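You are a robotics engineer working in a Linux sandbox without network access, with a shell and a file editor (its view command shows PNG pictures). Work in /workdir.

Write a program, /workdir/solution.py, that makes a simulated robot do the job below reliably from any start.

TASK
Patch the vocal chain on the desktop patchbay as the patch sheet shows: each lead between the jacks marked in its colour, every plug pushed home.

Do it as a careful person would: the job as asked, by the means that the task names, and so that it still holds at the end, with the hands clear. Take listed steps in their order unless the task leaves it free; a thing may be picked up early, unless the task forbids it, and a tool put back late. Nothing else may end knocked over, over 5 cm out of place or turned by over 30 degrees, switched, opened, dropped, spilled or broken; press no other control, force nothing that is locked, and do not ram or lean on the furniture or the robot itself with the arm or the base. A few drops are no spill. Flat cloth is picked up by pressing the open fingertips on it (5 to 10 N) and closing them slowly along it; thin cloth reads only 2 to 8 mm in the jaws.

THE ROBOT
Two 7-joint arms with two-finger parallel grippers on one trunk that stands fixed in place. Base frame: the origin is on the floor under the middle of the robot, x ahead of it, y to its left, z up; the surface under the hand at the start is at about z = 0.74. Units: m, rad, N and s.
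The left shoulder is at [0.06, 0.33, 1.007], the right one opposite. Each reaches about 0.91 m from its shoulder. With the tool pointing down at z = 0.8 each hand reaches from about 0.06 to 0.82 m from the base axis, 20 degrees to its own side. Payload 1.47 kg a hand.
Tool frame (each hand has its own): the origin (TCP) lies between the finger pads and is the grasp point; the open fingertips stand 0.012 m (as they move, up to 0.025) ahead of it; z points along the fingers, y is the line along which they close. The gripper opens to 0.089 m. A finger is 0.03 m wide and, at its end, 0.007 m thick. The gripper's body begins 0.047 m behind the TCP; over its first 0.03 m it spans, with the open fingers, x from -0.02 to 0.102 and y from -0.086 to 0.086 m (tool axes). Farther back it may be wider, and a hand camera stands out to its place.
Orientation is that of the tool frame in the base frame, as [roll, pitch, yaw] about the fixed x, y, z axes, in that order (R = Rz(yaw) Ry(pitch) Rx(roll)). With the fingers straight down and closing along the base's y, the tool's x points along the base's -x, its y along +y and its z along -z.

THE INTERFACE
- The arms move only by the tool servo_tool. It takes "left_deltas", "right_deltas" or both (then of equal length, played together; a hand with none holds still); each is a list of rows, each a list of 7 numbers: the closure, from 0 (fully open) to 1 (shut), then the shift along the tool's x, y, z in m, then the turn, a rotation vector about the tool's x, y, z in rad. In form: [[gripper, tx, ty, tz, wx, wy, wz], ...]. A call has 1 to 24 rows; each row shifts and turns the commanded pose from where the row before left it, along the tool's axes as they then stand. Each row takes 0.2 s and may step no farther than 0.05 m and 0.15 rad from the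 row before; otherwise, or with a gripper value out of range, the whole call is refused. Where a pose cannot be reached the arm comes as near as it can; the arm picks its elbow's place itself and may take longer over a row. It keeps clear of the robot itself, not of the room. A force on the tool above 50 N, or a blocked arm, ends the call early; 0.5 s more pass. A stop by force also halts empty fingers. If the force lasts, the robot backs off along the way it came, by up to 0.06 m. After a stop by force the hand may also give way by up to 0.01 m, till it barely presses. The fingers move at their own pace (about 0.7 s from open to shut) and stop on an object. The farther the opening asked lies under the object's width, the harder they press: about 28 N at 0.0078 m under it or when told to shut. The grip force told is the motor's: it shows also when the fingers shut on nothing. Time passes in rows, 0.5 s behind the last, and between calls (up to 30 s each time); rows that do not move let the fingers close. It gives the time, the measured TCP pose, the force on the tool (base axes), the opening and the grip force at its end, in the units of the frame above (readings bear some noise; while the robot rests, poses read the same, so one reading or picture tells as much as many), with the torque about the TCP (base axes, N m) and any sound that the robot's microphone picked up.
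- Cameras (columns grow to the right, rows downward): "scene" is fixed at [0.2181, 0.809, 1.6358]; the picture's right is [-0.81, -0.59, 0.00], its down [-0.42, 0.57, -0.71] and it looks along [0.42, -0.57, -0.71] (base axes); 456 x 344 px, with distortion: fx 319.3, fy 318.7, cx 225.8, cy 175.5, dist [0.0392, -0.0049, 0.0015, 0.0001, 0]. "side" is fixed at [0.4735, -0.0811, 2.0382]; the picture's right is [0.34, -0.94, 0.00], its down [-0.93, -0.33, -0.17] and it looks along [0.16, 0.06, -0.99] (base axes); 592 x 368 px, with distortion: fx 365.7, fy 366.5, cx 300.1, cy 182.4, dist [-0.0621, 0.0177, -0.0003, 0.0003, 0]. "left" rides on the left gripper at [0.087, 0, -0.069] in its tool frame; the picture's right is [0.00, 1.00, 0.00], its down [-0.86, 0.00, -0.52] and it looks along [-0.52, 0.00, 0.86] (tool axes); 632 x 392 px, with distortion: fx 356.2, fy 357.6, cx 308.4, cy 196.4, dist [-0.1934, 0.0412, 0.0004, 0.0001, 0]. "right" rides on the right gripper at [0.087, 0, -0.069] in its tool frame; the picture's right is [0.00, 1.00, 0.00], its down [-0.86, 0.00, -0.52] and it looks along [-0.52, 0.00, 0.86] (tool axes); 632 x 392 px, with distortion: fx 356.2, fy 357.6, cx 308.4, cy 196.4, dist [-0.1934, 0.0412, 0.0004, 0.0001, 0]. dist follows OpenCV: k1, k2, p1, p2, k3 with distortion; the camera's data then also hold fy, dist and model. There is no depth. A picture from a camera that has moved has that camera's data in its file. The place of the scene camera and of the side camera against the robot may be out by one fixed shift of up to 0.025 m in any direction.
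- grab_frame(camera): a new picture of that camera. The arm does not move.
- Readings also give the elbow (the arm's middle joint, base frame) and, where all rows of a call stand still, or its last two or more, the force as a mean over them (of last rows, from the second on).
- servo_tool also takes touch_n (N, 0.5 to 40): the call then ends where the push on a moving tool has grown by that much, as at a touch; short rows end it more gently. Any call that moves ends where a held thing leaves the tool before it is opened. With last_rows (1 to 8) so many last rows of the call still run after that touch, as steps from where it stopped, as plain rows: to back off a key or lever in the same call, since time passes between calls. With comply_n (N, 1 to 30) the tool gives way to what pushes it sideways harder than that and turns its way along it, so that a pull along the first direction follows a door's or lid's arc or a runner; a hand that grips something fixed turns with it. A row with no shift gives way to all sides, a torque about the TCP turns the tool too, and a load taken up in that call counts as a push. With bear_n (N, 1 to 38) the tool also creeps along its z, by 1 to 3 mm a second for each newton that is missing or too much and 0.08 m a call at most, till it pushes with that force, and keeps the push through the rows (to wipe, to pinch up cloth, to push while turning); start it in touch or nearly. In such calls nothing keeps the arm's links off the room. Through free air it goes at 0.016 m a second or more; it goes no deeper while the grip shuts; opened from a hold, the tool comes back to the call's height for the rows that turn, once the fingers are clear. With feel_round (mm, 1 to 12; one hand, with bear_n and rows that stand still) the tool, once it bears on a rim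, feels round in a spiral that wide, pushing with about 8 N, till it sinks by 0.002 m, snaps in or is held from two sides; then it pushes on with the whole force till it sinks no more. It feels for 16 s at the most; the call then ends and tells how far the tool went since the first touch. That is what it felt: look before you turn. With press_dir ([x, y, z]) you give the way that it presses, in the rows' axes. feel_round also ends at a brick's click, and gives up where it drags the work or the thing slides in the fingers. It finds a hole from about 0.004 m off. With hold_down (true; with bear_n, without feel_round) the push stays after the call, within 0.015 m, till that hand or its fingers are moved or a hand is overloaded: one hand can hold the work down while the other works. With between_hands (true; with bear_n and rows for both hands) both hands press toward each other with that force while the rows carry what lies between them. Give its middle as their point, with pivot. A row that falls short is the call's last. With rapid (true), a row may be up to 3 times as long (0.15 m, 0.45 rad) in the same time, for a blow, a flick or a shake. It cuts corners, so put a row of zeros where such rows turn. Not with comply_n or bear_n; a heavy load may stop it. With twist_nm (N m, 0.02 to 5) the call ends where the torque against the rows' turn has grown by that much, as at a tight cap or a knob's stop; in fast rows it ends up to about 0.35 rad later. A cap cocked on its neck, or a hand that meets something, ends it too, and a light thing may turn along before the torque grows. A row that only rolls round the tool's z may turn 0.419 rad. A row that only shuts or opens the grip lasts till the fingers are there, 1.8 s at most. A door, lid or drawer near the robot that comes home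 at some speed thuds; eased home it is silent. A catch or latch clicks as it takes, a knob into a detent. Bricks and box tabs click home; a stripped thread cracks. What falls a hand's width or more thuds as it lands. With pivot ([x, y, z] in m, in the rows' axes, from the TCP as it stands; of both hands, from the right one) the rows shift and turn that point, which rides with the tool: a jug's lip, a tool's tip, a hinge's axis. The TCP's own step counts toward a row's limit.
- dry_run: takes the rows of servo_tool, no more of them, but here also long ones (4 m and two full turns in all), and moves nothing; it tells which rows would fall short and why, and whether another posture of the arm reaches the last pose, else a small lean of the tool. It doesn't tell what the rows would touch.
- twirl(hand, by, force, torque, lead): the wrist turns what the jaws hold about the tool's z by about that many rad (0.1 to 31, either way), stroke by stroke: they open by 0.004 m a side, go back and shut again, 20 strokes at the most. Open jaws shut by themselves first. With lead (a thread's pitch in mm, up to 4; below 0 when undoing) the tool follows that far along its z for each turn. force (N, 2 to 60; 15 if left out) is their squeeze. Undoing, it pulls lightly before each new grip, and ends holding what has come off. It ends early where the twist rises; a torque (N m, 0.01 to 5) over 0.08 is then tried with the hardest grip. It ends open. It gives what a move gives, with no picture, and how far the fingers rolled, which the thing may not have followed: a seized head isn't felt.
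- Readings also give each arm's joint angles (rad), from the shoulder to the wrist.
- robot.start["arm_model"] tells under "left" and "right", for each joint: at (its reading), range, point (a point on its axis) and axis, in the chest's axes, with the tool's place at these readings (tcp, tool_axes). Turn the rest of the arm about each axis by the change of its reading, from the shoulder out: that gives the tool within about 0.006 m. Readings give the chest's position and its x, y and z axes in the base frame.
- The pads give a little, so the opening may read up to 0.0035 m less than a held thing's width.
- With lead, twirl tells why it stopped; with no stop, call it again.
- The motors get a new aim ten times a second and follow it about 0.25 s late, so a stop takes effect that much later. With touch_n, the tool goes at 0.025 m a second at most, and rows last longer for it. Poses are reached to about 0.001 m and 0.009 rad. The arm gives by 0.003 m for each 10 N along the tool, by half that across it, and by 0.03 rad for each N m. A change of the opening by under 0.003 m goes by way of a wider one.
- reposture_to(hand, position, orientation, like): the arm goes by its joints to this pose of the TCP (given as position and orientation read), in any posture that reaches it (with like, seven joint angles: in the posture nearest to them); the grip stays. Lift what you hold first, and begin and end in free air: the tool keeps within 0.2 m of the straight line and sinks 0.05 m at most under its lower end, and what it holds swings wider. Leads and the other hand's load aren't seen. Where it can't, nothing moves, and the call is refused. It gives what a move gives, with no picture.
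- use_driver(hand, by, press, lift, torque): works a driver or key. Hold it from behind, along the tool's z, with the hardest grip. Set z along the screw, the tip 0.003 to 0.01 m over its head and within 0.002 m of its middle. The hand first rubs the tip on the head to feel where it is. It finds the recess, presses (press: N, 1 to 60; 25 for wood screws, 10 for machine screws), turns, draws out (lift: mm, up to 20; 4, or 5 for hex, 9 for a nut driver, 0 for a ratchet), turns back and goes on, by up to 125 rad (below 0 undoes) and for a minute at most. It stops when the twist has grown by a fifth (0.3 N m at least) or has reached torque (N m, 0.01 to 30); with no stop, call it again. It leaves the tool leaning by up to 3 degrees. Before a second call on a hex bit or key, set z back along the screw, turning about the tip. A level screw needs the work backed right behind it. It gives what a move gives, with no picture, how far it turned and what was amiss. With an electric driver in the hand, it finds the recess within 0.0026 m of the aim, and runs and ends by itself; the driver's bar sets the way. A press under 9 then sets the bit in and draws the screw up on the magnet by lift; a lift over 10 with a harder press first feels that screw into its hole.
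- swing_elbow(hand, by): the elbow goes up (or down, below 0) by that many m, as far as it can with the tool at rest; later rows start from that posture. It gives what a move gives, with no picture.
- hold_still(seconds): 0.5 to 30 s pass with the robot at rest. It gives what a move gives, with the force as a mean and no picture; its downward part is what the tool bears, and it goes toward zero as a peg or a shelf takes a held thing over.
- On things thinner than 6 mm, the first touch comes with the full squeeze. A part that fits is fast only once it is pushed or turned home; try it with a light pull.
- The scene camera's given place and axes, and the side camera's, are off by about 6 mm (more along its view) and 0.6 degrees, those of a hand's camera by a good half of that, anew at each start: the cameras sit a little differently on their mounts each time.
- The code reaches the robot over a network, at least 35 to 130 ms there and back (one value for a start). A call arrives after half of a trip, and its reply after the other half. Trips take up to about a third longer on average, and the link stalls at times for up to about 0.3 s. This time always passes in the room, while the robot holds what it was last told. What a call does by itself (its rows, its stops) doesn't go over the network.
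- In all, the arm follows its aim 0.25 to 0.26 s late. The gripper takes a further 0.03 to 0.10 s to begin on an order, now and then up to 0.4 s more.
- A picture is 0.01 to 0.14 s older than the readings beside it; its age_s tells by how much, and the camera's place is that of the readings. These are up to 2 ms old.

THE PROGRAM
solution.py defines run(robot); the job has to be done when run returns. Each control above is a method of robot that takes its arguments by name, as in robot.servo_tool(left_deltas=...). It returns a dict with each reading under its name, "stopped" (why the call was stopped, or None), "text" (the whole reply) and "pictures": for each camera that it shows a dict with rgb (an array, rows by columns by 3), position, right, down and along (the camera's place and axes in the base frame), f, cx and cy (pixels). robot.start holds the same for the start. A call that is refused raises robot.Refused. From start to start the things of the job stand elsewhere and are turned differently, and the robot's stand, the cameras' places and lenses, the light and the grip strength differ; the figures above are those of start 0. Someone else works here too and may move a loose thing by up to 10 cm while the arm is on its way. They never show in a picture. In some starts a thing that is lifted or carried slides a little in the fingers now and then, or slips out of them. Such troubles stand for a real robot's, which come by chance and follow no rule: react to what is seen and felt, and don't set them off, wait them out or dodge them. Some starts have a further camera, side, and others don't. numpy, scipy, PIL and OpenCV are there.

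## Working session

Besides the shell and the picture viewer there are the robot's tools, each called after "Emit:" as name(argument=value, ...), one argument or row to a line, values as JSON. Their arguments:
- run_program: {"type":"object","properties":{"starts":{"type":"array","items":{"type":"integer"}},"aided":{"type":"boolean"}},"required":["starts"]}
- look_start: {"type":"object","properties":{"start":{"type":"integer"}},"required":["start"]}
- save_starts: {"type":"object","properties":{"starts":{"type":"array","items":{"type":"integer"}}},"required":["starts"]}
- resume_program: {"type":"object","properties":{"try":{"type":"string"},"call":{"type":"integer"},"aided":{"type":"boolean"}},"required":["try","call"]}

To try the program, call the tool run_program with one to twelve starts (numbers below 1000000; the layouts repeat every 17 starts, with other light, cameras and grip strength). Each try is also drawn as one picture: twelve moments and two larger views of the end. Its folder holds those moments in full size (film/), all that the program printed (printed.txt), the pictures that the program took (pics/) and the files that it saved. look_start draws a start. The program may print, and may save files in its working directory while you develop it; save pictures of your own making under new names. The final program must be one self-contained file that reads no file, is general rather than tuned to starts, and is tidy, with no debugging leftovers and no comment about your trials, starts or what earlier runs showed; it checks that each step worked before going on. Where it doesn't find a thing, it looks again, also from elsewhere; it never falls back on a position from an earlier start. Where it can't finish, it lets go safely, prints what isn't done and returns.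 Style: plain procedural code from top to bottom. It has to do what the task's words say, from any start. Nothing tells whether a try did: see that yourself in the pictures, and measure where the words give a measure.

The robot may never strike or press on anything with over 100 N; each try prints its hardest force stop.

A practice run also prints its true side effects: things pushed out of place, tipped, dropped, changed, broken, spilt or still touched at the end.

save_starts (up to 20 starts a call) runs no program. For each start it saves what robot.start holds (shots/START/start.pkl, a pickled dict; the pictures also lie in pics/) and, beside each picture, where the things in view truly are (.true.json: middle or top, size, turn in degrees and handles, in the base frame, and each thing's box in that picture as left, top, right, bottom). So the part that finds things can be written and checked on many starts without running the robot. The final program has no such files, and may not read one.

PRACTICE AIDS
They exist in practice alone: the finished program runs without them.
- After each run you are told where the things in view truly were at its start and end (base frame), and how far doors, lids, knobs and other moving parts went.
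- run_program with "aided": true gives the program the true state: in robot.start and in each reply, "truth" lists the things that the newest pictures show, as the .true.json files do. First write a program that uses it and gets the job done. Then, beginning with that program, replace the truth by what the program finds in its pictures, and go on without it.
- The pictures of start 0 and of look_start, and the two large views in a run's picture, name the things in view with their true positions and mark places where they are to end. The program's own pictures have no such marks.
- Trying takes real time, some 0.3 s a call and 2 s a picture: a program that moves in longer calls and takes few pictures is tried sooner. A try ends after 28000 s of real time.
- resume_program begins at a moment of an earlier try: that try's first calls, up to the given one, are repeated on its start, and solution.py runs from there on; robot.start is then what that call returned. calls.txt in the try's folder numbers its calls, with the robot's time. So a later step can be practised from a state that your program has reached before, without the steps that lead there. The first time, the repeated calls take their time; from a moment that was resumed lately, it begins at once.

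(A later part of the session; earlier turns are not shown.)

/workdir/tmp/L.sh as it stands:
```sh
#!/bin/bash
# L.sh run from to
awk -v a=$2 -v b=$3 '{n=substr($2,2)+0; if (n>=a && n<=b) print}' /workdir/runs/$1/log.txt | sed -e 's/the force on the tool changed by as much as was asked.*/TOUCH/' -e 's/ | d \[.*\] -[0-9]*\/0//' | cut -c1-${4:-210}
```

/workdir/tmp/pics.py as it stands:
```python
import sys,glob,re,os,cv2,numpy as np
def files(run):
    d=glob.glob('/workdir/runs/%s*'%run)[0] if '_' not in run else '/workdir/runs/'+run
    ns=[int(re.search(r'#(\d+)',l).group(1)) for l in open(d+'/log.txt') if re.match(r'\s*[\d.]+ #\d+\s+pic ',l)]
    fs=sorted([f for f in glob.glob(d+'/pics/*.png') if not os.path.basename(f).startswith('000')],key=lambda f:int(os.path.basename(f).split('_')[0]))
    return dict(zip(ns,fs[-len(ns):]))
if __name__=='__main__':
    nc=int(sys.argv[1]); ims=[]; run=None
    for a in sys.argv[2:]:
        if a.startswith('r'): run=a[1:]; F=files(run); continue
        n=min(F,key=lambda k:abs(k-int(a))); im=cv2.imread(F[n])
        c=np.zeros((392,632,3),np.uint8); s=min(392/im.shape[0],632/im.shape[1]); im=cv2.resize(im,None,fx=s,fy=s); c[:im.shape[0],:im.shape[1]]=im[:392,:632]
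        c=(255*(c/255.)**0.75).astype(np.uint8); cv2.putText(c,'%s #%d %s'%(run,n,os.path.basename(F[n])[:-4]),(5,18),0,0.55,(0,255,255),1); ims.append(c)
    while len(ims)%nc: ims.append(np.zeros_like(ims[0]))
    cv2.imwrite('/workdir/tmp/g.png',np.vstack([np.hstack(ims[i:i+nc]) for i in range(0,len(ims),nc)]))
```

```bash
cd /workdir; tmp/L.sh 016_start14 40 215 200 | grep -v "bay_in_place" | sed -e 's/ q \[[^]]*\]//' | head -230
```

```text
  54.9 #41      pic right d [0.575 -0.013 0.767] -113/0
  57.0 #42      . repos r 0  [0.5723 -0.1418 0.9697] [90 60] F [0.6, 0.1, 0.4] w 0.0888  
  57.9 #43      . servo r 2  [0.5719 -0.1421 0.947] [90 60] F [1.0, -0.5, 0.3] w 0.0888  
  59.0 #45      pic right d [0.575 -0.013 0.767] -113/0
  60.1 #46      . servo r 1  [0.5717 -0.1417 0.9693] [90 60] F [-0.1, -0.5, 0.3] w 0.0888  
  64.9 #47      . repos r 0  [0.4974 -0.0237 0.9695] [10 45] F [-0.1, -0.1, -0.2] w 0.0888  
  65.9 #48      . servo r 2  [0.4977 -0.0243 0.9461] [10 45] F [0.4, -0.3, -0.4] w 0.0888  
  66.9 #50      pic right d [0.575 -0.013 0.767] -113/0
  66.9 #50    < survey_bay ((view, [0.5723 -0.0144 0.794 -1.972], [-0.115 0.031 -0.069 0.031 -0.023 0.031 0.023 0.031 0.069], [405.1 247.1 362.3 235.9 314.6 223.3 262.8 209.3 207.1]), (view, [0.5722 -
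  66.9 #50    = calibrate (((view, [-0.115 0.031 -0.069 0.031 -0.023 0.031 0.023 0.031 0.069], [410.9 250.1 368.7 239 321.8 226.7 270.2 213.1 215.1]), (view, [-0.115 0.031 -0.069 0.031 -0.023 0.031 0.
  66.9 #50  = best_order () -> (purple, green, yellow, red)
  66.9 #50  > advance (purple, (input, 6), False)
  66.9 #50    > search_plugs (purple)
  69.2 #51      . repos l 0  [0.564 0.5075 1.016] [19 31] F [0.4, -0.6, 0.3] w 0.0887  
  70.1 #52      . servo l 2  [0.563 0.507 1.015] [19 31] F [-0.3, 0.1, -0.2] w 0.0887  
  71.2 #54      pic left p [0.641 -0.443 0.751] -88/90 | p [0.643 -0.484 0.751] -88/90
  71.2 #54      = loose_plugs (red) -> (([0.5503 0.4711 0.7487], [-0.9981 0.0262 -0.0559]), ([0.5522 0.5123 0.7499], [-0.9961 0.0235 -0.0854]))
  71.2 #54      = loose_plugs (yellow) -> ()
  71.2 #54      = loose_plugs (green) -> (([0.5535 0.5538 0.7482], [-0.9979 0.0451 -0.0471]), ([0.5553 0.595 0.7493], [-0.9965 0.056 -0.0618]))
  71.2 #54      = loose_plugs (purple) -> ()
  71.2 #54      = loose_plugs (purple) -> ()
  72.4 #55      . servo r 1  [0.4979 -0.0255 0.9703] [10 45] F [0.2, 0.0, 0.2] w 0.0888  
  74.9 #56      . repos r 0  [0.5639 -0.5074 1.016] [-19 31] F [0.5, 0.0, -0.8] w 0.0888  
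  75.9 #57      . servo r 2  [0.5643 -0.5071 1.015] [-20 31] F [0.5, 0.6, 0.8] w 0.0888  
  76.9 #59      pic right p [0.641 -0.443 0.751] -88/90 | p [0.643 -0.484 0.751] -88/90
  76.9 #59      = loose_plugs (yellow) -> (([0.6547 -0.5249 0.7477], [-0.9991 -0.0367 -0.0218]), ([0.6559 -0.5662 0.7481], [-0.9993 -0.0326 0.0178]))
  76.9 #59      = loose_plugs (purple) -> (([0.6533 -0.4834 0.7477], [-0.9991 -0.0347 0.0228]), ([0.652 -0.4417 0.747], [-0.9998 -0.0217 -0.0015]))
  76.9 #59      = loose_plugs (purple) -> (([0.6533 -0.4834 0.7477], [-0.9991 -0.0347 0.0228]), ([0.652 -0.4417 0.747], [-0.9998 -0.0217 -0.0015]))
  76.9 #59    < search_plugs (([0.6533 -0.4834 0.7477], [-0.9991 -0.0347 0.0228]), ([0.652 -0.4417 0.747], [-0.9998 -0.0217 -0.0015])) cpu 0.8
  76.9 #59    > lay_out (purple, (([0.6533 -0.4834 0.7477], [-0.9991 -0.0347 0.0228]), ([0.652 -0.4417 0.747], [-0.9998 -0.0217 -0.0015])), (input, 6))
  76.9 #59      > straddle (right, purple, [0.652 -0.4417 0.747], [-0.9998 -0.0217 -0.0015], True)
  79.4 #60        . repos l 0  [0.4197 0.5497 1.08] [-30 0] F [0.1, 0.0, -0.3] w 0.0887  
  80.4 #61        . servo l 2  [0.4202 0.5499 1.08] [-30 -0] F [-0.2, 0.2, 0.1] w 0.0887  
  82.7 #62        . servo r 9  [0.6577 -0.4406 0.8651] [1 -0] F [0.3, 0.3, 0.4] w 0.0244  
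  82.7 #63        pic right p [0.641 -0.443 0.751] -88/90 | p [0.643 -0.484 0.751] -88/90
  82.7 #63        = loose_plugs (purple) -> (([0.6512 -0.4844 0.7488], [-0.9981 -0.0177 0.0588]), ([0.649 -0.443 0.748], [-0.9995 -0.0315 0.0083]))
  83.9 #64        . servo r 2  [0.6553 -0.4452 0.8185] [2 0] F [0.5, 0.3, 0.1] w 0.0244  
  83.9 #65        pic right p [0.641 -0.443 0.751] -88/90 | p [0.643 -0.484 0.751] -88/90
  83.9 #65        = loose_plugs (purple) -> (([0.6493 -0.4429 0.7492], [-0.9994 -0.0341 0.0078]), ([0.6511 -0.4842 0.7496], [-0.9995 -0.0303 0.0121]))
  85.0 #66        . servo r 2  [0.6532 -0.4412 0.7837] [2 0] F [0.2, -0.3, 0.0] w 0.0244  
  85.8 #67        . servo r 1  [0.6557 -0.443 0.786] [2 0] F [0.3, -0.3, -0.5] w 0.0244  
  86.5 #68        . servo r 1  [0.6551 -0.4424 0.7859] [2 0] F [-0.6, 0.0, -0.2] w 0.0244  
  89.1 #69        . servo r 9 {'touch_n': 4} [0.6558 -0.442 0.772] [2 -0] F [-0.9, 0.0, 0.4] w 0.0244 stopped in row 9 (right hand): TOUCH
  89.8 #70        . servo r 1  [0.6558 -0.4426 0.7722] [2 0] F [0.4, 0.4, 0.7] w 0.0244  
  89.8 #70      < straddle ([0.6493 -0.4429 0.7492], 0.03414) cpu 0.3
  90.8 #71      . servo r 1  [0.6559 -0.4427 0.7723] [2 0] F [0.5, -0.7, 0.3] w 0.0141  
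  96.2 #72      . servo r 24  [0.4483 -0.3276 1.201] [-31 -0] F [0.5, 0.9, -0.8] w 0.0141  
  98.5 #73      . servo r 9  [0.3688 -0.1765 1.201] [-90 -0] F [0.0, -0.4, -0.8] w 0.0141  
 106.2 #75      . servo r 24  [0.3696 0.1195 0.8286] [-90 0] F [0.4, 0.3, 1.1] w 0.0141  
 107.3 #76      . servo r 3  [0.3686 0.1563 0.7816] [-90 0] F [-0.1, 0.1, 0.6] w 0.0141  
 109.7 #77      . servo r 8 {'touch_n': 4} [0.3692 0.1576 0.7681] [-90 -0] F [0.1, 0.2, -0.5] w 0.0141 stopped in row 8 (right hand): TOUCH
 110.4 #78      . servo r 1  [0.3691 0.1576 0.7681] [-90 -0] F [0.2, 0.2, 0.2] w 0.0141  
 111.4 #79      . servo r 1  [0.3691 0.1575 0.7681] [-90 -0] F [0.7, 0.0, -0.2] w 0.0343  
 111.4 #79  > advance (purple, (input, 6), False)
 111.4 #79    > search_plugs (purple)
 113.2 #80      . servo r 6  [0.3706 0.1587 0.9696] [-90 -0] F [0.5, -0.3, -0.9] w 0.0343  
 119.1 #81      . repos r 0  [0.3099 0.1848 1.012] [160 10] F [-0.9, -0.6, -0.1] w 0.0343  
 120.0 #82      . servo r 2  [0.309 0.1837 1.011] [160 10] F [-0.1, -0.2, 0.2] w 0.0889  
 121.1 #84      pic right p [0.367 0.172 0.747] -179/87 | p [0.319 -0.21 0.747] -20/90
 121.1 #84      = loose_plugs (purple) -> (([0.3682 0.161 0.7471], [-0.0394 0.9992 0.0053]), ([0.3217 -0.2018 0.7475], [-0.3291 -0.9438 -0.0302]))
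 121.1 #84    < search_plugs (([0.3682 0.161 0.7471], [-0.0394 0.9992 0.0053]), ([0.3217 -0.2018 0.7475], [-0.3291 -0.9438 -0.0302])) cpu 0.1
 121.1 #84    > plan_take (purple, (input, 6), [0.3682 0.161 0.7471], [-0.0394 0.9992 0.0053])
 121.1 #84    < plan_take (right, False, None) cpu 0.2
 121.1 #84    > straddle (right, purple, [0.3682 0.161 0.7471], [-0.0394 0.9992 0.0053], False)
 123.5 #85      . repos r 0  [0.3681 0.1664 0.9703] [92 0] F [0.1, -0.1, -0.1] w 0.0889  
 125.0 #86      . servo r 4  [0.3683 0.1663 0.8669] [92 0] F [-0.3, -0.1, -0.1] w 0.0247  
 125.0 #87      pic right p [0.367 0.172 0.747] -179/87 | p [0.319 -0.21 0.747] -20/90
 125.0 #87      = loose_plugs (purple) -> (([0.3679 0.161 0.7495], [-0.0147 0.984 0.1776]))
 126.3 #88      . servo r 2  [0.3671 0.1669 0.8195] [91 -0] F [-0.6, -0.7, 0.7] w 0.0247  
 126.3 #89      pic right p [0.367 0.172 0.747] -179/87 | p [0.319 -0.21 0.747] -20/90
 126.3 #89      = loose_plugs (purple) -> (([0.3678 0.1604 0.7498], [-0.0102 0.9773 0.2115]))
 127.6 #90      . servo r 2  [0.368 0.1664 0.7858] [91 -0] F [0.2, 0.6, -0.6] w 0.0247  
 129.9 #91      . servo r 9 {'touch_n': 4} [0.3679 0.1663 0.7687] [91 0] F [0.5, -0.9, 0.0] w 0.0247  
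 129.9 #91    < straddle ([0.3678 0.1604 0.7498], 1.581) cpu 0.2
 129.9 #91    > take (right, purple, [0.3678 0.1604 0.7498], 1.581)
 130.9 #92      . servo r 1  [0.3684 0.1655 0.7689] [91 0] F [-0.7, -0.3, 0.5] w 0.0177  
 134.2 #93      . servo r 10  [0.3678 0.1454 0.767] [91 60] F [-0.1, -1.0, 0.5] w 0.0177  
 135.2 #94      . servo r 1  [0.3677 0.1454 0.767] [91 60] F [0.4, -0.3, -0.1] w 0.0133  
 135.2 #95      pic right p [0.367 0.172 0.747] -179/87 | p [0.319 -0.21 0.747] -20/90 intool [-0.0032 -0.0002 0.0325]
 135.2 #95      = plug_between_fingers (purple) -> ([-0.0073 0.0005 0.0231], [0.4355 -0.0021 0.9002])
 135.2 #95    < take ([-0.0073 0.0005 0.0231], [0.4355 -0.0021 0.9002]) cpu 0.1
 135.2 #95    > insert (right, purple, (input, 6), ([-0.0073 0.0005 0.0231], [0.4355 -0.0021 0.9002]))
 139.8 #96      . servo r 19  [0.4107 -0.0697 0.9165] [157 -26] F [0.2, -0.1, -0.1] w 0.0133  
 139.8 #97      pic right p [0.427 -0.076 0.889] -106/2 | p [0.351 -0.196 0.748] -38/82 intool [-0.0036 0.0005 0.0326]
 139.8 #97      = plug_after_sliding (purple, ([-0.0073 0.0005 0.0231], [0.4355 -0.0021 0.9002]), True) -> ([-0.0073 0.0005 0.0231], [0.4355 -0.0021 0.9002])
 142.1 #98      . servo r 8  [0.4865 -0.1003 0.8735] [157 -26] F [0.5, -0.6, 0.3] w 0.0133  
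 142.1 #99      pic right p [0.503 -0.107 0.846] -106/1 | p [0.405 -0.189 0.748] -63/82 intool [-0.0037 0.0004 0.032]
 142.1 #99      = plug_after_sliding (purple, ([-0.0073 0.0005 0.0231], [0.4355 -0.0021 0.9002]), False) -> ([-0.0073 0.0005 0.0231], [0.4355 -0.0021 0.9002])
 142.1 #99      > enter (right, purple, (input, 6), ([-0.0073 0.0005 0.0231], [0.4355 -0.0021 0.9002]), -3.541)
 143.0 #100        . servo r 1  [0.4864 -0.1014 0.8605] [157 -26] F [0.3, 0.4, 0.8] w 0.0133  
 143.8 #101        . servo r 1  [0.4855 -0.1008 0.8614] [157 -25] F [0.8, -0.2, 0.7] w 0.0133  
 144.6 #102        . servo r 1  [0.4869 -0.1017 0.8614] [157 -26] F [0.1, 0.0, -0.5] w 0.0133  
 148.0 #103        . servo r 14 {'touch_n': 5} [0.4859 -0.1008 0.849] [157 -26] F [0.9, -0.1, -0.3] w 0.0133  
 150.0 #104        . servo r 7 {'touch_n': 12} [0.4857 -0.1003 0.8384] [157 -26] F [-0.9, -2.9, 9.1] w 0.0133  
 150.0 #105        pic right p [0.502 -0.107 0.811] -106/1 | p [0.406 -0.189 0.747] -87/90 intool [-0.0035 0.0004 0.0324]
 150.0 #105        = plug_after_sliding (purple, ([-0.0073 0.0005 0.0231], [0.4355 -0.0021 0.9002]), False) -> ([-0.0073 0.0005 0.0231], [0.4355 -0.0021 0.9002])
 150.0 #105      < enter 0.01872 cpu 0.1
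 151.5 #106      . servo r 1  [0.4855 -0.1003 0.8383] [157 -26] F [-0.4, 0.4, 0.3] w 0.025  
 153.0 #107      . servo r 4  [0.4946 -0.1045 0.8652] [157 -9] F [0.7, 0.4, -0.6] w 0.025  
 153.0 #107    > press_home (right, (input, 6))
 153.8 #108      . servo r 1  [0.4952 -0.1037 0.8665] [157 -10] F [-0.2, 0.2, 1.0] w 0.025  
 154.5 #109      . servo r 1  [0.4953 -0.1052 0.8678] [157 -10] F [1.0, -0.2, -0.4] w 0.025  
 155.3 #110      . servo r 1  [0.4953 -0.1035 0.8666] [157 -10] F [0.5, 0.3, 0.8] w 0.025  
 156.2 #111      . servo r 1  [0.4953 -0.1036 0.8667] [157 -10] F [0.5, 1.5, -0.2] w 0.0095  
 158.7 #112      . servo r 19 {'touch_n': 4} [0.4948 -0.1037 0.8607] [157 -10] F [-0.7, -0.8, 1.5] w 0.0095 stopped in row 9 (right hand): TOUCH
 159.6 #113      . servo r 1  [0.4949 -0.1035 0.861] [157 -10] F [-0.2, -0.5, -0.5] w 0.0084  
 161.4 #114      . servo r 6 {'bear_n': 24} [0.4949 -0.1033 0.8502] [157 -10] F [-2.1, -1.4, 16.0] w 0.0084  heard: snap
 162.8 #115      . servo r 1  [0.4953 -0.1029 0.8502] [157 -10] F [-0.7, 0.9, -0.4] w 0.0252  
 165.5 #116    . servo r 11  [0.3561 -0.0469 0.953] [157 -25] F [0.7, -1.0, 0.1] w 0.0252  
 166.3 #117    . servo r 1  [0.3562 -0.0442 0.96] [157 -25] F [-0.1, 0.2, -0.5] w 0.0252  
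 166.3 #117  > advance (purple, (output, 4), False)
 166.3 #117    > search_plugs (purple)
 168.4 #118      . repos r 0  [0.3097 -0.0848 1.012] [160 10] F [0.6, 0.5, -0.1] w 0.0252  
 169.3 #119      . servo r 2  [0.3095 -0.0854 1.012] [160 10] F [0.3, 0.5, -0.8] w 0.0888  
 170.4 #121      pic right p [0.502 -0.107 0.8] -107/1 | p [0.406 -0.189 0.747] -87/90
 170.4 #121      = loose_plugs (purple) -> (([0.4161 -0.1874 0.7512], [-0.9581 0.0515 0.2816]))
 170.4 #121    < search_plugs (([0.4161 -0.1874 0.7512], [-0.9581 0.0515 0.2816])) cpu 0.2
 170.4 #121    > plan_take (purple, (output, 4), [0.4161 -0.1874 0.7512], [-0.9581 0.0515 0.2816])
 170.4 #121    < plan_take (left, False, ([0.36 -0.2674 0.747], -1.833)) cpu 0.5
 170.4 #121    > straddle (left, purple, [0.4161 -0.1874 0.7512], [-0.9581 0.0515 0.2816], False)
 173.4 #122      . repos r 0  [0.4196 -0.5499 1.08] [30 -0] F [-0.5, -0.2, 1.1] w 0.0888  
 174.4 #123      . servo r 2  [0.4198 -0.5496 1.08] [30 0] F [0.0, -0.1, -0.8] w 0.0888  
 177.4 #124      . repos l 0  [0.4104 -0.1864 0.97] [-183 0] F [0.4, -0.4, -0.4] w 0.0887  
 179.6 #125      . servo l 4  [0.4103 -0.189 0.8709] [-183 -0] F [-0.3, -0.2, 1.1] w 0.025  
 179.6 #126      pic left p [0.502 -0.107 0.8] -107/1 | p [0.406 -0.189 0.747] -87/90
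 179.6 #126      = loose_plugs (purple) -> (([0.4156 -0.1881 0.7474], [-0.9977 -0.0612 -0.0276]))
 180.9 #127      . servo l 2  [0.4095 -0.1872 0.8167] [-176 0] F [-0.1, 0.2, 0.2] w 0.025  
 180.9 #128      pic left p [0.502 -0.107 0.8] -107/1 | p [0.406 -0.189 0.747] -87/90
 180.9 #128      = loose_plugs (purple) -> (([0.4151 -0.1882 0.7473], [-0.9979 -0.0613 -0.0223]))
 182.0 #129      . servo l 2  [0.4103 -0.1901 0.7837] [-176 -0] F [-0.4, 0.7, -0.6] w 0.025  
 182.7 #130      . servo l 1  [0.409 -0.1886 0.7833] [-176 -0] F [-0.3, -0.2, -0.6] w 0.025  
 185.1 #131      . servo l 9 {'touch_n': 4} [0.4085 -0.1873 0.7666] [-176 0] F [0.4, -0.4, -0.6] w 0.025  
 185.1 #131    < straddle ([0.4151 -0.1882 0.7473], -3.08) cpu 0.2
 185.1 #131    > move_plug (left, purple, [0.4151 -0.1882 0.7473], -3.08, [0.36 -0.2674 0.747], -1.833)
 186.0 #132      . servo l 1  [0.4085 -0.1875 0.7671] [-176 0] F [-0.6, -0.9, 0.3] w 0.014  
 189.9 #133      . servo l 13  [0.3587 -0.2731 0.7876] [-105 -0] F [0.6, 0.7, 0.8] w 0.014  
 190.7 #134      . servo l 1  [0.3581 -0.2719 0.7803] [-105 -0] F [-0.5, -0.4, 0.4] w 0.014  
 192.9 #135      . servo l 8 {'touch_n': 4} [0.3586 -0.2739 0.7673] [-105 -0] F [-0.5, 1.4, 2.4] w 0.014  
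 192.9 #135    > take (left, purple, [0.36 -0.2674 0.747], -1.833)
 194.0 #136      . servo l 1  [0.3584 -0.2736 0.7663] [-105 -0] F [0.7, 0.0, -0.2] w 0.018  
 196.6 #137      . servo l 10  [0.3644 -0.2507 0.7681] [-105 60] F [0.1, 0.4, 0.2] w 0.018  
 198.1 #138      . servo l 1  [0.3656 -0.2505 0.768] [-105 60] F [1.1, 1.4, 2.7] w 0.0135  
 198.1 #139      pic left p [0.502 -0.107 0.8] -107/0 | p [0.36 -0.271 0.747] -30/90 intool [-0.007 0.0004 0.0293]
 198.1 #139      = plug_between_fingers (purple) -> ([-0.0115 0.0003 0.0206], [0.4833 0.0402 0.8745])
 198.1 #139    < take ([-0.0115 0.0003 0.0206], [0.4833 0.0402 0.8745]) cpu 0.1
 198.1 #139    > insert (left, purple, (output, 4), ([-0.0115 0.0003 0.0206], [0.4833 0.0402 0.8745]))
 203.1 #140      . servo l 21  [0.4321 -0.0403 0.9112] [-183 -29] F [-0.9, 0.2, 0.0] w 0.0135  
 203.1 #141      pic left p [0.502 -0.107 0.8] -107/0 | p [0.453 -0.041 0.889] -3/3 intool [-0.0074 0.0011 0.0297]
 203.1 #141      = plug_after_sliding (purple, ([-0.0115 0.0003 0.0206], [0.4833 0.0402 0.8745]), True) -> ([-0.0115 0.0003 0.0206], [0.4833 0.0402 0.8745])
 206.1 #142      . servo l 11  [0.5746 -0.0483 0.8673] [-183 -29] F [0.9, 0.2, 0.2] w 0.0135  
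 206.1 #143      pic left p [0.502 -0.107 0.8] -107/0 | p [0.595 -0.049 0.846] -3/2 intool [-0.0074 0.0008 0.0288]
 206.1 #143      = plug_after_sliding (purple, ([-0.0115 0.0003 0.0206], [0.4833 0.0402 0.8745]), False) -> ([-0.0117 0.0003 0.0202], [0.421 0.0401 0.9061])
 206.1 #143      > enter (left, purple, (output, 4), ([-0.0117 0.0003 0.0202], [0.421 0.0401 0.9061]), -3.192)
 207.1 #144        . servo l 1  [0.5745 -0.0477 0.857] [-182 -25] F [0.0, 1.1, -0.4] w 0.0135  
 209.4 #145        . servo l 13 {'touch_n': 5} [0.5742 -0.0477 0.853] [-183 -25] F [0.5, 0.4, 1.2] w 0.0135 stopped in row 9 (left hand): TOUCH
 226.6 #146        . servo l 6 {'bear_n': 10} [0.5752 -0.0474 0.8476] [-185 -25] F [-0.5, -2.7, 6.8] w 0.0135  chest axes: [[1.0, 0.0, 0.0001], [0.0, 1.0, 0.0001], [-0.
 226.6 #147        pic left p [0.502 -0.107 0.8] -107/0 | p [0.595 -0.05 0.829] 8/14 intool [-0.0095 -0.0005 0.0254]
 226.6 #147        = plug_after_sliding (purple, ([-0.0117 0.0003 0.0202], [0.421 0.0401 0.9061]), False) -> ([-0.0137 0.0001 0.0159], [0.4446 0.0401 0.8948])
 229.2 #148      . servo l 9  [0.4321 -0.0371 0.908] [-183 -24] F [0.0, 0.2, -0.1] w 0.0135  
 230.0 #149      . servo l 1  [0.4326 -0.0404 0.9135] [-183 -25] F [0.5, 0.6, -0.3] w 0.0135  
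 230.0 #150      pic left p [0.502 -0.107 0.8] -107/0 | p [0.452 -0.041 0.894] 10/14 intool [-0.0088 0.0005 0.0259]
 230.0 #150      = plug_after_sliding (purple, ([-0.0117 0.0003 0.0202], [0.421 0.0401 0.9061]), True) -> None
 230.0 #150      = plug_after_sliding (purple, ([-0.0117 0.0003 0.0202], [0.421 0.0401 0.9061]), False) -> ([-0.0137 0.0001 0.0159], [0.4368 0.0401 0.8986])
 233.0 #151      . servo l 11  [0.5742 -0.0453 0.8636] [-183 -26] F [-0.4, -0.6, 0.5] w 0.0135  
 233.0 #152      pic left p [0.502 -0.107 0.8] -107/0 | p [0.594 -0.046 0.845] 11/14 intool [-0.0095 0.0004 0.0252]
 233.0 #152      = plug_after_sliding (purple, ([-0.0137 0.0001 0.0159], [0.4368 0.0401 0.8986]), False) -> ([-0.0137 0.0001 0.0159], [0.4368 0.0401 0.8986])
 233.0 #152      > enter (left, purple, (output, 4), ([-0.0137 0.0001 0.0159], [0.4368 0.0401 0.8986]), -3.192)
 234.0 #153        . servo l 1  [0.5747 -0.0473 0.8515] [-183 -26] F [0.4, 0.4, -0.7] w 0.0135  
 236.4 #154        . servo l 13 {'touch_n': 5} [0.5762 -0.0487 0.8475] [-183 -26] F [-0.4, 0.1, -0.3] w 0.0135 stopped in row 10 (left hand): TOUCH
 245.2 #155        . servo l 6 {'bear_n': 10} [0.574 -0.0463 0.8419] [-183 -26] F [-0.1, 0.0, 0.5] w 0.0135 stopped in row 6 (left hand): it sank and bears again, or 
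 245.2 #156        pic left p [0.502 -0.107 0.8] -107/0 | p [0.593 -0.047 0.824] 12/34 intool [-0.0084 0.0006 0.0245]
 245.2 #156        = plug_after_sliding (purple, ([-0.0137 0.0001 0.0159], [0.4368 0.0401 0.8986]), False) -> None
 247.7 #157      . servo l 9  [0.4323 -0.04 0.9099] [-183 -26] F [-0.1, -0.3, -0.6] w 0.0135  
 247.7 #158      pic left p [0.502 -0.107 0.8] -107/0 | p [0.451 -0.041 0.893] 12/34 intool [-0.0086 0.0002 0.0235]
 247.7 #158      = plug_after_sliding (purple, ([-0.0137 0.0001 0.0159], [0.4368 0.0401 0.8986]), True) -> None
 247.7 #158      = plug_after_sliding (purple, ([-0.0137 0.0001 0.0159], [0.4368 0.0401 0.8986]), False) -> None
 247.7 #158    ! insert RuntimeError('the purple plug has slid in the fingers')
 247.7 #158  ! advance RuntimeError('the purple plug has slid in the fingers')
 247.7 #158  > let_go ()
 247.7 #158    > put_back (left)
 252.4 #159      . servo l 19  [0.3674 -0.0399 0.9082] [-90 60] F [-0.1, -0.5, 0.7] w 0.0135  
 254.5 #160      . servo l 7  [0.369 -0.0229 0.7826] [-90 60] F [-0.2, -0.6, 1.2] w 0.0135  
 256.3 #161      . servo l 8 {'touch_n': 4} [0.3688 -0.023 0.7745] [-90 60] F [-0.5, 0.8, 0.3] w 0.0135 stopped in row 6 (left hand): TOUCH
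 257.2 #162      . servo l 1  [0.3688 -0.0232 0.7746] [-90 60] F [-0.3, -0.4, -1.1] w 0.0135  
 258.2 #163    . servo l 1  [0.3687 -0.0232 0.7746] [-90 60] F [0.7, 0.4, 0.2] w 0.0247  
 259.9 #164    . servo l 5  [0.3698 -0.0251 0.9713] [-90 60] F [-0.6, -0.3, 0.7] w 0.0247  
 259.9 #164  > find_bay ()
 262.5 #165    . repos l 0  [0.4293 0.0002 1.04] [-180 -5] F [-0.5, -0.5, 0.9] w 0.0247  
 263.9 #166    . servo l 2  [0.4289 0.0003 1.038] [-180 -5] F [0.3, 0.6, 0.1] w 0.0889  
 265.0 #168    pic left p [0.502 -0.107 0.8] -106/0 | p [0.364 -0.04 0.749] -52/95
 265.0 #168  > advance (purple, (output, 4), False)
 265.0 #168    > search_plugs (purple)
 266.8 #169      . servo l 5  [0.3097 -0.0623 1.014] [-160 10] F [-0.1, -0.5, 0.5] w 0.0889  
 267.9 #171      pic left p [0.502 -0.107 0.8] -106/0 | p [0.364 -0.04 0.749] -52/95
 267.9 #171      = loose_plugs (purple) -> (([0.3721 -0.0339 0.7522], [-0.7329 -0.5788 0.3576]), ([0.5371 -0.0031 0.7557], [0.9508 0.1031 -0.2922]), ([0.548 0.0252 0.765], [0.7927 0.3351 -0.5092]))
 267.9 #171    < search_plugs (([0.3721 -0.0339 0.7522], [-0.7329 -0.5788 0.3576]), ([0.5371 -0.0031 0.7557], [0.9508 0.1031 -0.2922]), ([0.548 0.0252 0.765], [0.7927 0.3351 -0.5092])) cpu 0.3
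 267.9 #171    > plan_take (purple, (output, 4), [0.3721 -0.0339 0.7522], [-0.7329 -0.5788 0.3576])
 267.9 #171    < plan_take (left, False, ([0.38 -0.0539 0.747], -2.094)) cpu 0.2
 267.9 #171    > straddle (left, purple, [0.3721 -0.0339 0.7522], [-0.7329 -0.5788 0.3576], False)
 270.4 #172      . servo l 7  [0.3649 -0.0376 0.87] [-142 -0] F [-0.8, 0.1, 0.2] w 0.0255  
 270.4 #173      pic left p [0.502 -0.107 0.8] -106/0 | p [0.364 -0.04 0.749] -52/95
 270.4 #173      = loose_plugs (purple) -> (([0.3715 -0.0341 0.7487], [-0.752 -0.6481 0.1204]))
 271.5 #174      . servo l 2  [0.369 -0.0395 0.8179] [-139 0] F [0.8, 0.4, 0.5] w 0.0255  
 271.5 #175      pic left p [0.502 -0.107 0.8] -106/0 | p [0.364 -0.04 0.749] -52/95
 271.5 #175      = loose_plugs (purple) -> (([0.3705 -0.0344 0.7478], [-0.7517 -0.6572 0.0544]))
 272.8 #176      . servo l 2  [0.3652 -0.0372 0.7838] [-139 0] F [-0.1, 0.0, 0.4] w 0.0255  
 273.5 #177      . servo l 1  [0.3666 -0.0387 0.7837] [-139 -0] F [-0.2, -0.9, -1.0] w 0.0255  
 275.9 #178      . servo l 9 {'touch_n': 4} [0.3656 -0.0358 0.7684] [-139 -0] F [-0.4, 0.2, -0.5] w 0.0255  
 275.9 #178    < straddle ([0.3705 -0.0344 0.7478], -2.423) cpu 0.4
 275.9 #178    > move_plug (left, purple, [0.3705 -0.0344 0.7478], -2.423, [0.38 -0.0539 0.747], -2.094)
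 276.8 #179      . servo l 1  [0.3656 -0.0358 0.7683] [-139 -0] F [0.4, -0.1, -0.5] w 0.0134  
 278.2 #180      . servo l 4  [0.3758 -0.0597 0.7878] [-120 0] F [0.1, -0.2, 0.4] w 0.0134  
 279.0 #181      . servo l 1  [0.3774 -0.0589 0.7813] [-120 0] F [0.2, 0.6, -0.6] w 0.0134  
 281.4 #182      . servo l 8 {'touch_n': 4} [0.3779 -0.0582 0.7681] [-120 0] F [-0.5, -0.1, 0.3] w 0.0134 stopped in row 8 (left hand): TOUCH
 282.1 #183      . servo l 1  [0.3775 -0.0583 0.768] [-120 -0] F [-0.4, -0.5, 0.1] w 0.0134  
 282.1 #183    > take (left, purple, [0.38 -0.0539 0.747], -2.094)
 283.4 #184      . servo l 1  [0.3776 -0.0583 0.768] [-120 -0] F [0.0, 0.2, 0.3] w 0.0176  
 286.0 #185      . servo l 10  [0.3884 -0.0408 0.7672] [-120 60] F [-0.8, -1.1, 0.8] w 0.0176  
 286.9 #186      . servo l 1  [0.3887 -0.0406 0.7669] [-120 60] F [0.5, 0.0, 0.6] w 0.0138  
 286.9 #187      pic left p [0.502 -0.107 0.8] -106/0 | p [0.381 -0.053 0.747] -31/90 intool [-0.0094 0.0006 0.0227]
 286.9 #187      = plug_between_fingers (purple) -> ([-0.0132 0.0003 0.0134], [0.4731 0.006 0.881])
 288.1 #188      . servo l 1  [0.3895 -0.0399 0.7669] [-120 60] F [0.1, 0.5, -0.5] w 0.025  
 288.1 #188    ! take RuntimeError('the purple plug sits badly in the fingers')
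 288.1 #188  ! advance RuntimeError('the purple plug sits badly in the fingers')
 288.1 #188  > let_go ()
 289.8 #189    . servo l 6  [0.3866 -0.0404 0.9674] [-120 60] F [1.2, 0.2, 0.2] w 0.025  
 289.8 #189  > find_bay ()
 292.0 #190    . repos l 0  [0.4292 0.0005 1.039] [-180 -5] F [-0.3, -0.1, 0.3] w 0.025  
 293.0 #191    . servo l 2  [0.4279 -0.0006 1.04] [-180 -5] F [0.9, 0.7, -0.7] w 0.0885  
 294.0 #193    pic left p [0.502 -0.107 0.8] -106/0 | p [0.379 -0.049 0.75] -52/97
```

```bash
cd /workdir; grep -E "^ *[0-9.]+ #[0-9]+ +(> advance|! advance|< plan_take|> lay_out|> unplug|= plug_between|< enter)" runs/016_start14/log.txt | sed -e 's/RuntimeError//' -e 's/lay_out (\([a-z]*\),.*/lay_out \1/' | cut -c1-150 | head -150
```

```text
  66.9 #50  > advance (purple, (input, 6), False)
  76.9 #59    > lay_out purple
 111.4 #79  > advance (purple, (input, 6), False)
 121.1 #84    < plan_take (right, False, None) cpu 0.2
 135.2 #95      = plug_between_fingers (purple) -> ([-0.0073 0.0005 0.0231], [0.4355 -0.0021 0.9002])
 150.0 #105      < enter 0.01872 cpu 0.1
 166.3 #117  > advance (purple, (output, 4), False)
 170.4 #121    < plan_take (left, False, ([0.36 -0.2674 0.747], -1.833)) cpu 0.5
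 198.1 #139      = plug_between_fingers (purple) -> ([-0.0115 0.0003 0.0206], [0.4833 0.0402 0.8745])
 247.7 #158  ! advance ('the purple plug has slid in the fingers')
 265.0 #168  > advance (purple, (output, 4), False)
 267.9 #171    < plan_take (left, False, ([0.38 -0.0539 0.747], -2.094)) cpu 0.2
 286.9 #187      = plug_between_fingers (purple) -> ([-0.0132 0.0003 0.0134], [0.4731 0.006 0.881])
 288.1 #188  ! advance ('the purple plug sits badly in the fingers')
 294.0 #193  > advance (purple, (output, 4), False)
 296.9 #196    < plan_take (left, False, ([0.38 -0.062 0.747], -2.094)) cpu 0.2
 317.0 #213      = plug_between_fingers (purple) -> ([-0.0123 0.0003 0.0161], [0.5191 0.0063 0.8547])
 318.2 #214  ! advance ('the purple plug sits badly in the fingers')
 324.6 #219  > advance (purple, (output, 4), False)
 328.2 #222    < plan_take (left, False, ([0.38 -0.0704 0.747], -2.094)) cpu 0.2
 349.5 #239      = plug_between_fingers (purple) -> ([-0.01 0.0004 0.014], [0.3539 -0.0159 0.9351])
 353.9 #241  ! advance ('the purple plug has slid in the fingers')
 370.4 #250  > advance (purple, (output, 4), True)
 373.3 #253    > lay_out purple
 373.3 #253      > unplug ((input, 6))
 413.4 #272  > advance (purple, (input, 6), True)
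 419.8 #277    > lay_out purple
 456.7 #295  > advance (purple, (input, 6), True)
 466.9 #300    > lay_out purple
 503.9 #317  > advance (purple, (input, 6), True)
 514.7 #322    > lay_out purple
 551.1 #341  > advance (purple, (input, 6), True)
 560.8 #346    > lay_out purple
 595.8 #365  > advance (purple, (input, 6), True)
 605.9 #370    > lay_out purple
 640.9 #388  > advance (purple, (input, 6), True)
 650.9 #393    > lay_out purple
 687.0 #412  > advance (purple, (input, 6), True)
 697.3 #417    > lay_out purple
 735.3 #435  > advance (green, (input, 4), False)
 744.4 #440    > lay_out green
 774.8 #457  > advance (green, (input, 4), False)
 784.3 #462    < plan_take (left, False, None) cpu 0.2
 793.7 #469  ! advance ('the fingers met something above the green plug')
 800.1 #474  > advance (green, (input, 4), False)
 803.8 #477    < plan_take (left, False, ([0.36 -0.2309 0.747], -1.833)) cpu 0.2
 812.6 #485  ! advance ('the fingers met something above the green plug')
 819.3 #490  > advance (green, (input, 4), False)
 823.0 #493    < plan_take (left, False, ([0.36 -0.2305 0.747], -1.833)) cpu 0.2
 831.7 #501  ! advance ('the fingers met something above the green plug')
 838.1 #506  > advance (green, (input, 4), False)
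 841.7 #509    < plan_take (left, False, ([0.36 -0.2305 0.747], -1.833)) cpu 0.2
 850.5 #517  ! advance ('the fingers met something above the green plug')
 857.3 #522  > advance (green, (input, 4), True)
 861.0 #525    > lay_out green
 892.7 #543  > advance (green, (input, 4), True)
 902.0 #548    > lay_out green
 935.0 #565  > advance (green, (input, 4), True)
 944.5 #570    > lay_out green
 975.9 #587  > advance (green, (input, 4), True)
 985.2 #592    > lay_out green
1017.5 #609  > advance (green, (input, 4), True)
1027.3 #614    > lay_out green
1059.2 #632  > advance (green, (input, 4), True)
1068.6 #637    > lay_out green
1102.7 #656  > advance (green, (input, 4), True)
1112.7 #661    > lay_out green
1145.3 #679  > advance (green, (input, 4), True)
1154.8 #684    > lay_out green
1189.6 #703  > advance (green, (input, 4), True)
1199.2 #708    > lay_out green
1230.1 #724  > advance (yellow, (input, 2), False)
1234.0 #728    > lay_out yellow
1273.5 #748  > advance (yellow, (input, 2), False)
1283.7 #753    < plan_take (right, False, None) cpu 0.2
1298.7 #766      = plug_between_fingers (yellow) -> ([-0.0073 0.0005 0.0219], [0.4077 -0.0086 0.913])
1311.5 #774      < enter 0.01765 cpu 0.1
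1329.7 #786  > advance (yellow, (output, 3), False)
1333.5 #790    < plan_take (right, False, ([0.38 0.1033 0.747], 2.094)) cpu 0.3
1355.9 #809      = plug_between_fingers (yellow) -> ([-0.0079 0.0004 0.0202], [0.4968 -0.0078 0.8678])
1370.2 #818      < enter 0.01842 cpu 0.1
1385.3 #828  > advance (red, (input, 3), False)
1389.8 #832    > lay_out red
1421.7 #848  > advance (red, (input, 3), False)
1431.7 #853    < plan_take (left, False, ([0.36 -0.2373 0.747], -1.833)) cpu 0.2
1440.8 #861  ! advance ('the fingers met something above the red plug')
1446.8 #866  > advance (red, (input, 3), False)
1450.7 #869    < plan_take (left, False, ([0.36 -0.2347 0.747], -1.833)) cpu 0.2
1458.2 #875  ! advance ('the fingers met something above the red plug')
1466.3 #880  > advance (red, (input, 3), False)
1470.2 #883    < plan_take (left, False, ([0.36 -0.2331 0.747], -1.833)) cpu 0.2
1479.4 #891  ! advance ('the fingers met something above the red plug')
1485.5 #896  > advance (red, (input, 3), False)
1489.3 #899    < plan_take (left, False, ([0.36 -0.2327 0.747], -1.833)) cpu 0.2
1498.5 #907  ! advance ('the fingers met something above the red plug')
1504.6 #912  > advance (red, (input, 3), True)
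1508.3 #915    > lay_out red
1540.5 #932  > advance (red, (input, 3), True)
1550.2 #937    > lay_out red
1584.3 #953  > advance (red, (input, 3), True)
1594.3 #958    > lay_out red
1626.6 #976  > advance (red, (input, 3), True)
1636.1 #981    > lay_out red
1668.7 #998  > advance (red, (input, 3), True)
1678.4 #1003    > lay_out red
1695.6 #1013  ! advance ('the fingers did not close on the barrel of the red plug')
1703.0 #1018  > advance (red, (input, 3), False)
1705.8 #1021    < plan_take (right, False, None) cpu 0.2
1721.2 #1031  ! advance ('the fingers met something above the red plug')
1730.7 #1038  > advance (red, (input, 3), True)
1733.5 #1041    > lay_out red
1749.8 #1051  ! advance ('the fingers did not close on the barrel of the red plug')
1756.5 #1056  > advance (red, (input, 3), False)
1759.4 #1059    < plan_take (right, False, None) cpu 0.2
1773.7 #1070  ! advance ('the fingers met something above the red plug')
1786.9 #1080  > advance (purple, (input, 6), False)
1791.0 #1084    < plan_take (left, False, None) cpu 0.2
1804.7 #1096      = plug_between_fingers (purple) -> ([-0.0064 0.0004 0.0195], [0.6057 -0.0191 0.7954])
1835.6 #1107  ! advance ('the purple plug has slid in the fingers')
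1852.0 #1117  > advance (purple, (input, 6), False)
1855.1 #1120    < plan_take (right, False, ([0.38 0.0446 0.747], 1.833)) cpu 0.2
1880.3 #1139      = plug_between_fingers (purple) -> ([-0.0116 0.0003 0.0171], [0.5461 -0.0159 0.8375])
1881.5 #1140  ! advance ('the purple plug sits badly in the fingers')
1892.2 #1147  > advance (purple, (input, 6), False)
1895.1 #1150    < plan_take (right, False, ([0.36 0.0545 0.747], 2.094)) cpu 0.2
1918.2 #1169      = plug_between_fingers (purple) -> ([-0.012 0.0002 0.0119], [0.5473 0.0069 0.8369])
1919.4 #1170  ! advance ('the purple plug sits badly in the fingers')
1929.9 #1177  > advance (purple, (input, 6), False)
1932.8 #1180    < plan_take (right, False, ([0.36 0.0402 0.747], 2.094)) cpu 0.2
1959.5 #1199      = plug_between_fingers (purple) -> ([-0.0106 0.0003 0.0173], [0.5351 -0.0117 0.8447])
1972.7 #1207      < enter 0.01787 cpu 0.1
1992.1 #1220  > advance (purple, (output, 4), False)
1996.0 #1224    < plan_take (left, False, ([0.34 -0.166 0.747], -2.094)) cpu 0.3
2023.5 #1244      = plug_between_fingers (purple) -> ([-0.0101 0.0003 0.0203], [0.4529 -0.0234 0.8912])
2037.0 #1252      < enter 0.01711 cpu 0.1
2057.0 #1266  > advance (green, (input, 4), False)
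2062.1 #1271    < plan_take (left, False, ([0.34 -0.1636 0.747], -2.094)) cpu 0.2
2082.5 #1287      = plug_between_fingers (green) -> ([-0.0063 0.0004 0.0232], [0.3646 0.0168 0.931])
2098.2 #1297      < enter 0.01864 cpu 0.1
2116.6 #1309  > advance (green, (output, 2), False)
2120.8 #1313    < plan_take (right, False, ([0.42 0.1524 0.747], 1.571)) cpu 0.2
2135.2 #1323  ! advance ('the fingers met something above the green plug')
2144.3 #1330  > advance (green, (output, 2), False)
2147.2 #1333    < plan_take (right, False, ([0.42 0.1318 0.747], 1.571)) cpu 0.2
2162.0 #1344  ! advance ('the fingers met something above the green plug')
2171.3 #1351  > advance (green, (output, 2), False)
2174.2 #1354    < plan_take (right, False, ([0.42 0.1315 0.747], 1.571)) cpu 0.2
2200.8 #1373  ! advance ('the fingers did not close on the barrel of the green plug')
2210.5 #1380  > advance (green, (output, 2), False)
2213.4 #1383    < plan_take (right, False, ([0.46 0.1346 0.747], 1.309)) cpu 0.2
```

```bash
cd /workdir; python tmp/pics.py 3 r016_start14 139 141 143 147 168 187
```

```text
(no output)
```

```bash
cd /workdir; tmp/L.sh 016_start14 457 486 200 | grep -v "bay_in_place" | sed -e 's/ q \[[^]]*\]//' ; echo; tmp/L.sh 016_start14 855 861 200 | grep -v "bay_in_place" | sed -e 's/ q \[[^]]*\]//'; echo;  tmp/L.sh 016_start14 1315 1323 200 | grep -v "bay_in_place" | sed -e 's/ q \[[^]]*\]//'; sed -n '469,471p' runs/016_start14/calls.txt | cut -c1-400
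```

```text
 774.8 #457      . servo l 1  [0.3697 -0.2347 0.7792] [90 -0] F [0.4, 0.6, 0.0] w 0.0353  
 774.8 #457  > advance (green, (input, 4), False)
 774.8 #457    > search_plugs (green)
 776.4 #458      . servo l 5  [0.372 -0.2346 0.9709] [90 -0] F [0.5, -0.4, -0.3] w 0.0353  
 782.3 #459      . repos l 0  [0.3103 -0.2619 1.012] [-160 10] F [-0.3, 0.0, -0.3] w 0.0353  
 783.2 #460      . servo l 2  [0.3103 -0.2621 1.011] [-160 10] F [-0.8, 0.0, -0.5] w 0.0888  
 784.3 #462      pic left g [0.288 0.127 0.747] -146/86 | g [0.373 -0.243 0.748] -6/84
 784.3 #462      = loose_plugs (green) -> (([0.2943 0.1195 0.748], [-0.5524 0.8312 -0.0619]), ([0.3748 -0.2336 0.7484], [-0.1384 -0.9896 -0.0382]))
 784.3 #462    < search_plugs (([0.2943 0.1195 0.748], [-0.5524 0.8312 -0.0619]), ([0.3748 -0.2336 0.7484], [-0.1384 -0.9896 -0.0382])) cpu 0.3
 784.3 #462    > plan_take (green, (input, 4), [0.3748 -0.2336 0.7484], [-0.1384 -0.9896 -0.0382])
 784.3 #462    < plan_take (left, False, None) cpu 0.2
 784.3 #462    > straddle (left, green, [0.3748 -0.2336 0.7484], [-0.1384 -0.9896 -0.0382], False)
 786.7 #463      . repos l 0  [0.3744 -0.2392 0.9701] [-98 -0] F [-0.1, 0.3, -0.3] w 0.0888  
 788.8 #464      . servo l 4  [0.3746 -0.2396 0.8698] [-98 0] F [-0.2, -0.6, -0.1] w 0.0239  
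 788.8 #465      pic left g [0.288 0.127 0.747] -146/86 | g [0.373 -0.243 0.748] -6/84
 788.8 #465      = loose_plugs (green) -> (([0.3743 -0.2322 0.7493], [-0.1225 -0.9801 0.1563]))
 790.7 #466      . servo l 2  [0.3735 -0.2383 0.8178] [-97 0] F [0.3, 0.4, 0.3] w 0.0239  
 790.7 #467      pic left g [0.288 0.127 0.747] -146/86 | g [0.373 -0.243 0.748] -6/84
 790.7 #467      = loose_plugs (green) -> (([0.374 -0.2341 0.7487], [-0.1302 -0.9854 -0.1101]))
 791.8 #468      . servo l 2  [0.3734 -0.2402 0.7846] [-97 -0] F [0.3, -0.3, 0.2] w 0.0239  
 793.7 #469      . servo l 9 {'touch_n': 4} [0.3723 -0.2397 0.7789] [-98 0] F [-0.6, -0.2, -0.5] w 0.0239 stopped in row 6 (left hand): TOUCH
 793.7 #469    ! straddle RuntimeError('the fingers met something above the green plug')
 793.7 #469  ! advance RuntimeError('the fingers met something above the green plug')
 793.7 #469  > let_go ()
 795.4 #470    . servo l 5  [0.3724 -0.2408 0.9678] [-98 0] F [-0.2, -0.6, 0.6] w 0.0239  
 795.4 #470  > find_bay ()
 798.1 #471    . repos l 0  [0.4291 0.0005 1.04] [-180 -5] F [-0.6, 0.3, 0.2] w 0.0239  
 799.1 #472    . servo l 2  [0.4288 -0.0014 1.039] [-180 -5] F [-0.4, 0.2, -0.1] w 0.0888  
 800.1 #474    pic left g [0.288 0.127 0.748] -146/85 | g [0.373 -0.24 0.748] -8/82
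 800.1 #474  > advance (green, (input, 4), False)
 800.1 #474    > search_plugs (green)
 802.8 #475      . servo l 9  [0.3138 -0.2543 1.013] [-160 10] F [0.4, -1.2, -0.2] w 0.0888  
 803.8 #477      pic left g [0.288 0.127 0.748] -146/85 | g [0.373 -0.24 0.748] -8/82
 803.8 #477      = loose_plugs (green) -> (([0.3761 -0.2309 0.7481], [-0.213 -0.977 0.0106]), ([0.2944 0.1189 0.748], [-0.5447 0.8359 -0.068]))
 803.8 #477    < search_plugs (([0.3761 -0.2309 0.7481], [-0.213 -0.977 0.0106]), ([0.2944 0.1189 0.748], [-0.5447 0.8359 -0.068])) cpu 0.3
 803.8 #477    > plan_take (green, (input, 4), [0.3761 -0.2309 0.7481], [-0.213 -0.977 0.0106])
 803.8 #477    < plan_take (left, False, ([0.36 -0.2309 0.747], -1.833)) cpu 0.2
 803.8 #477    > straddle (left, green, [0.3761 -0.2309 0.7481], [-0.213 -0.977 0.0106], False)
 806.1 #478      . repos l 0  [0.3749 -0.2369 0.9701] [-102 0] F [-0.2, 0.1, 0.0] w 0.0888  
 807.7 #479      . servo l 4  [0.3739 -0.2373 0.869] [-103 -0] F [-0.1, 0.0, 0.1] w 0.0248  
 807.7 #480      pic left g [0.288 0.127 0.748] -146/85 | g [0.373 -0.24 0.748] -8/82
 807.7 #480      = loose_plugs (green) -> (([0.3755 -0.2293 0.7485], [-0.1777 -0.9785 0.1042]))
 808.8 #481      . servo l 2  [0.3753 -0.2352 0.8176] [-100 -0] F [-0.4, -0.4, 0.6] w 0.0248  
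 808.8 #482      pic left g [0.288 0.127 0.748] -146/85 | g [0.373 -0.24 0.748] -8/82
 808.8 #482      = loose_plugs (green) -> (([0.375 -0.2318 0.7495], [-0.1671 -0.9747 -0.1483]))
 809.9 #483      . servo l 2  [0.373 -0.2372 0.7843] [-100 0] F [-0.3, 0.8, -0.6] w 0.0248  
 810.7 #484      . servo l 1  [0.3743 -0.2371 0.7852] [-99 -0] F [-0.6, 0.1, 0.0] w 0.0248  
 812.6 #485      . servo l 8 {'touch_n': 4} [0.3749 -0.2386 0.7785] [-100 -0] F [-0.6, -0.1, 0.9] w 0.0248 stopped in row 7 (left hand): TOUCH
 812.6 #485    ! straddle RuntimeError('the fingers met something above the green plug')
 812.6 #485  ! advance RuntimeError('the fingers met something above the green plug')
 812.6 #485  > let_go ()
 814.1 #486    . servo l 5  [0.3753 -0.2385 0.9693] [-100 -0] F [-0.4, 0.3, -0.6] w 0.0248  
 814.1 #486  > find_bay ()

1435.0 #855      pic left r [0.291 0.1 0.748] -140/83 | r [0.351 -0.246 0.748] -19/81
1435.0 #855      = loose_plugs (red) -> (([0.3545 -0.2346 0.7481], [-0.3299 -0.9408 0.0779]))
1436.1 #856      . servo l 2  [0.3504 -0.238 0.8177] [-110 0] F [-0.3, -0.5, -0.1] w 0.0249  
1436.1 #857      pic left r [0.291 0.1 0.748] -140/83 | r [0.351 -0.246 0.748] -19/81
1436.1 #857      = loose_plugs (red) -> (([0.3544 -0.2376 0.7499], [-0.3319 -0.9353 -0.1223]))
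1437.2 #858      . servo l 2  [0.3528 -0.2418 0.7858] [-109 -0] F [0.4, 0.0, 0.7] w 0.0249  
1438.0 #859      . servo l 1  [0.353 -0.2433 0.7843] [-109 -0] F [0.3, 0.1, 0.2] w 0.0249  
1438.8 #860      . servo l 1  [0.3521 -0.2433 0.787] [-109 -0] F [-0.5, -0.6, 0.2] w 0.0249  
1440.8 #861      . servo l 9 {'touch_n': 4} [0.3524 -0.2434 0.7786] [-109 0] F [-0.6, -0.8, 0.9] w 0.0249 stopped in row 7 (left hand): TOUCH
1440.8 #861    ! straddle RuntimeError('the fingers met something above the red plug')
1440.8 #861  ! advance RuntimeError('the fingers met something above the red plug')
1440.8 #861  > let_go ()

2125.8 #1315      . servo l 2  [0.4199 0.5512 1.081] [-30 -0] F [0.0, 0.7, 0.1] w 0.0888  
2128.2 #1316      . repos r 0  [0.3677 0.1163 0.9696] [146 -0] F [0.3, -0.2, -0.8] w 0.0887  
2130.3 #1317      . servo r 4  [0.3666 0.1153 0.8689] [147 0] F [0.6, -0.3, -0.2] w 0.0247  
2130.3 #1318      pic right g [0.362 0.117 0.751] 58/98 | g [0.537 -0.022 0.8] -103/0
2130.3 #1318      = loose_plugs (green) -> (([0.3703 0.112 0.7483], [-0.8622 0.4994 0.0846]))
2131.5 #1319      . servo r 2  [0.3647 0.1151 0.8194] [150 0] F [-0.7, -0.1, 0.2] w 0.0247  
2131.5 #1320      pic right g [0.362 0.117 0.751] 58/98 | g [0.537 -0.022 0.8] -103/0
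2131.5 #1320      = loose_plugs (green) -> (([0.3706 0.1119 0.7485], [-0.8602 0.5001 0.0998]))
2132.7 #1321      . servo r 2  [0.3663 0.1146 0.7834] [150 -0] F [0.3, 1.4, -0.2] w 0.0247  
2133.4 #1322      . servo r 1  [0.3655 0.1149 0.7844] [150 -0] F [0.5, -0.1, 0.1] w 0.0247  
2135.2 #1323      . servo r 9 {'touch_n': 4} [0.3656 0.1155 0.7787] [150 0] F [0.2, -0.6, 1.3] w 0.0247 stopped in row 6 (right hand): TOUCH
2135.2 #1323    ! straddle RuntimeError('the fingers met something above the green plug')
2135.2 #1323  ! advance RuntimeError('the fingers met something above the green plug')
2135.2 #1323  > let_go ()
469 793.7 s servo_tool
470 795.4 s servo_tool
471 798.1 s reposture_to
```

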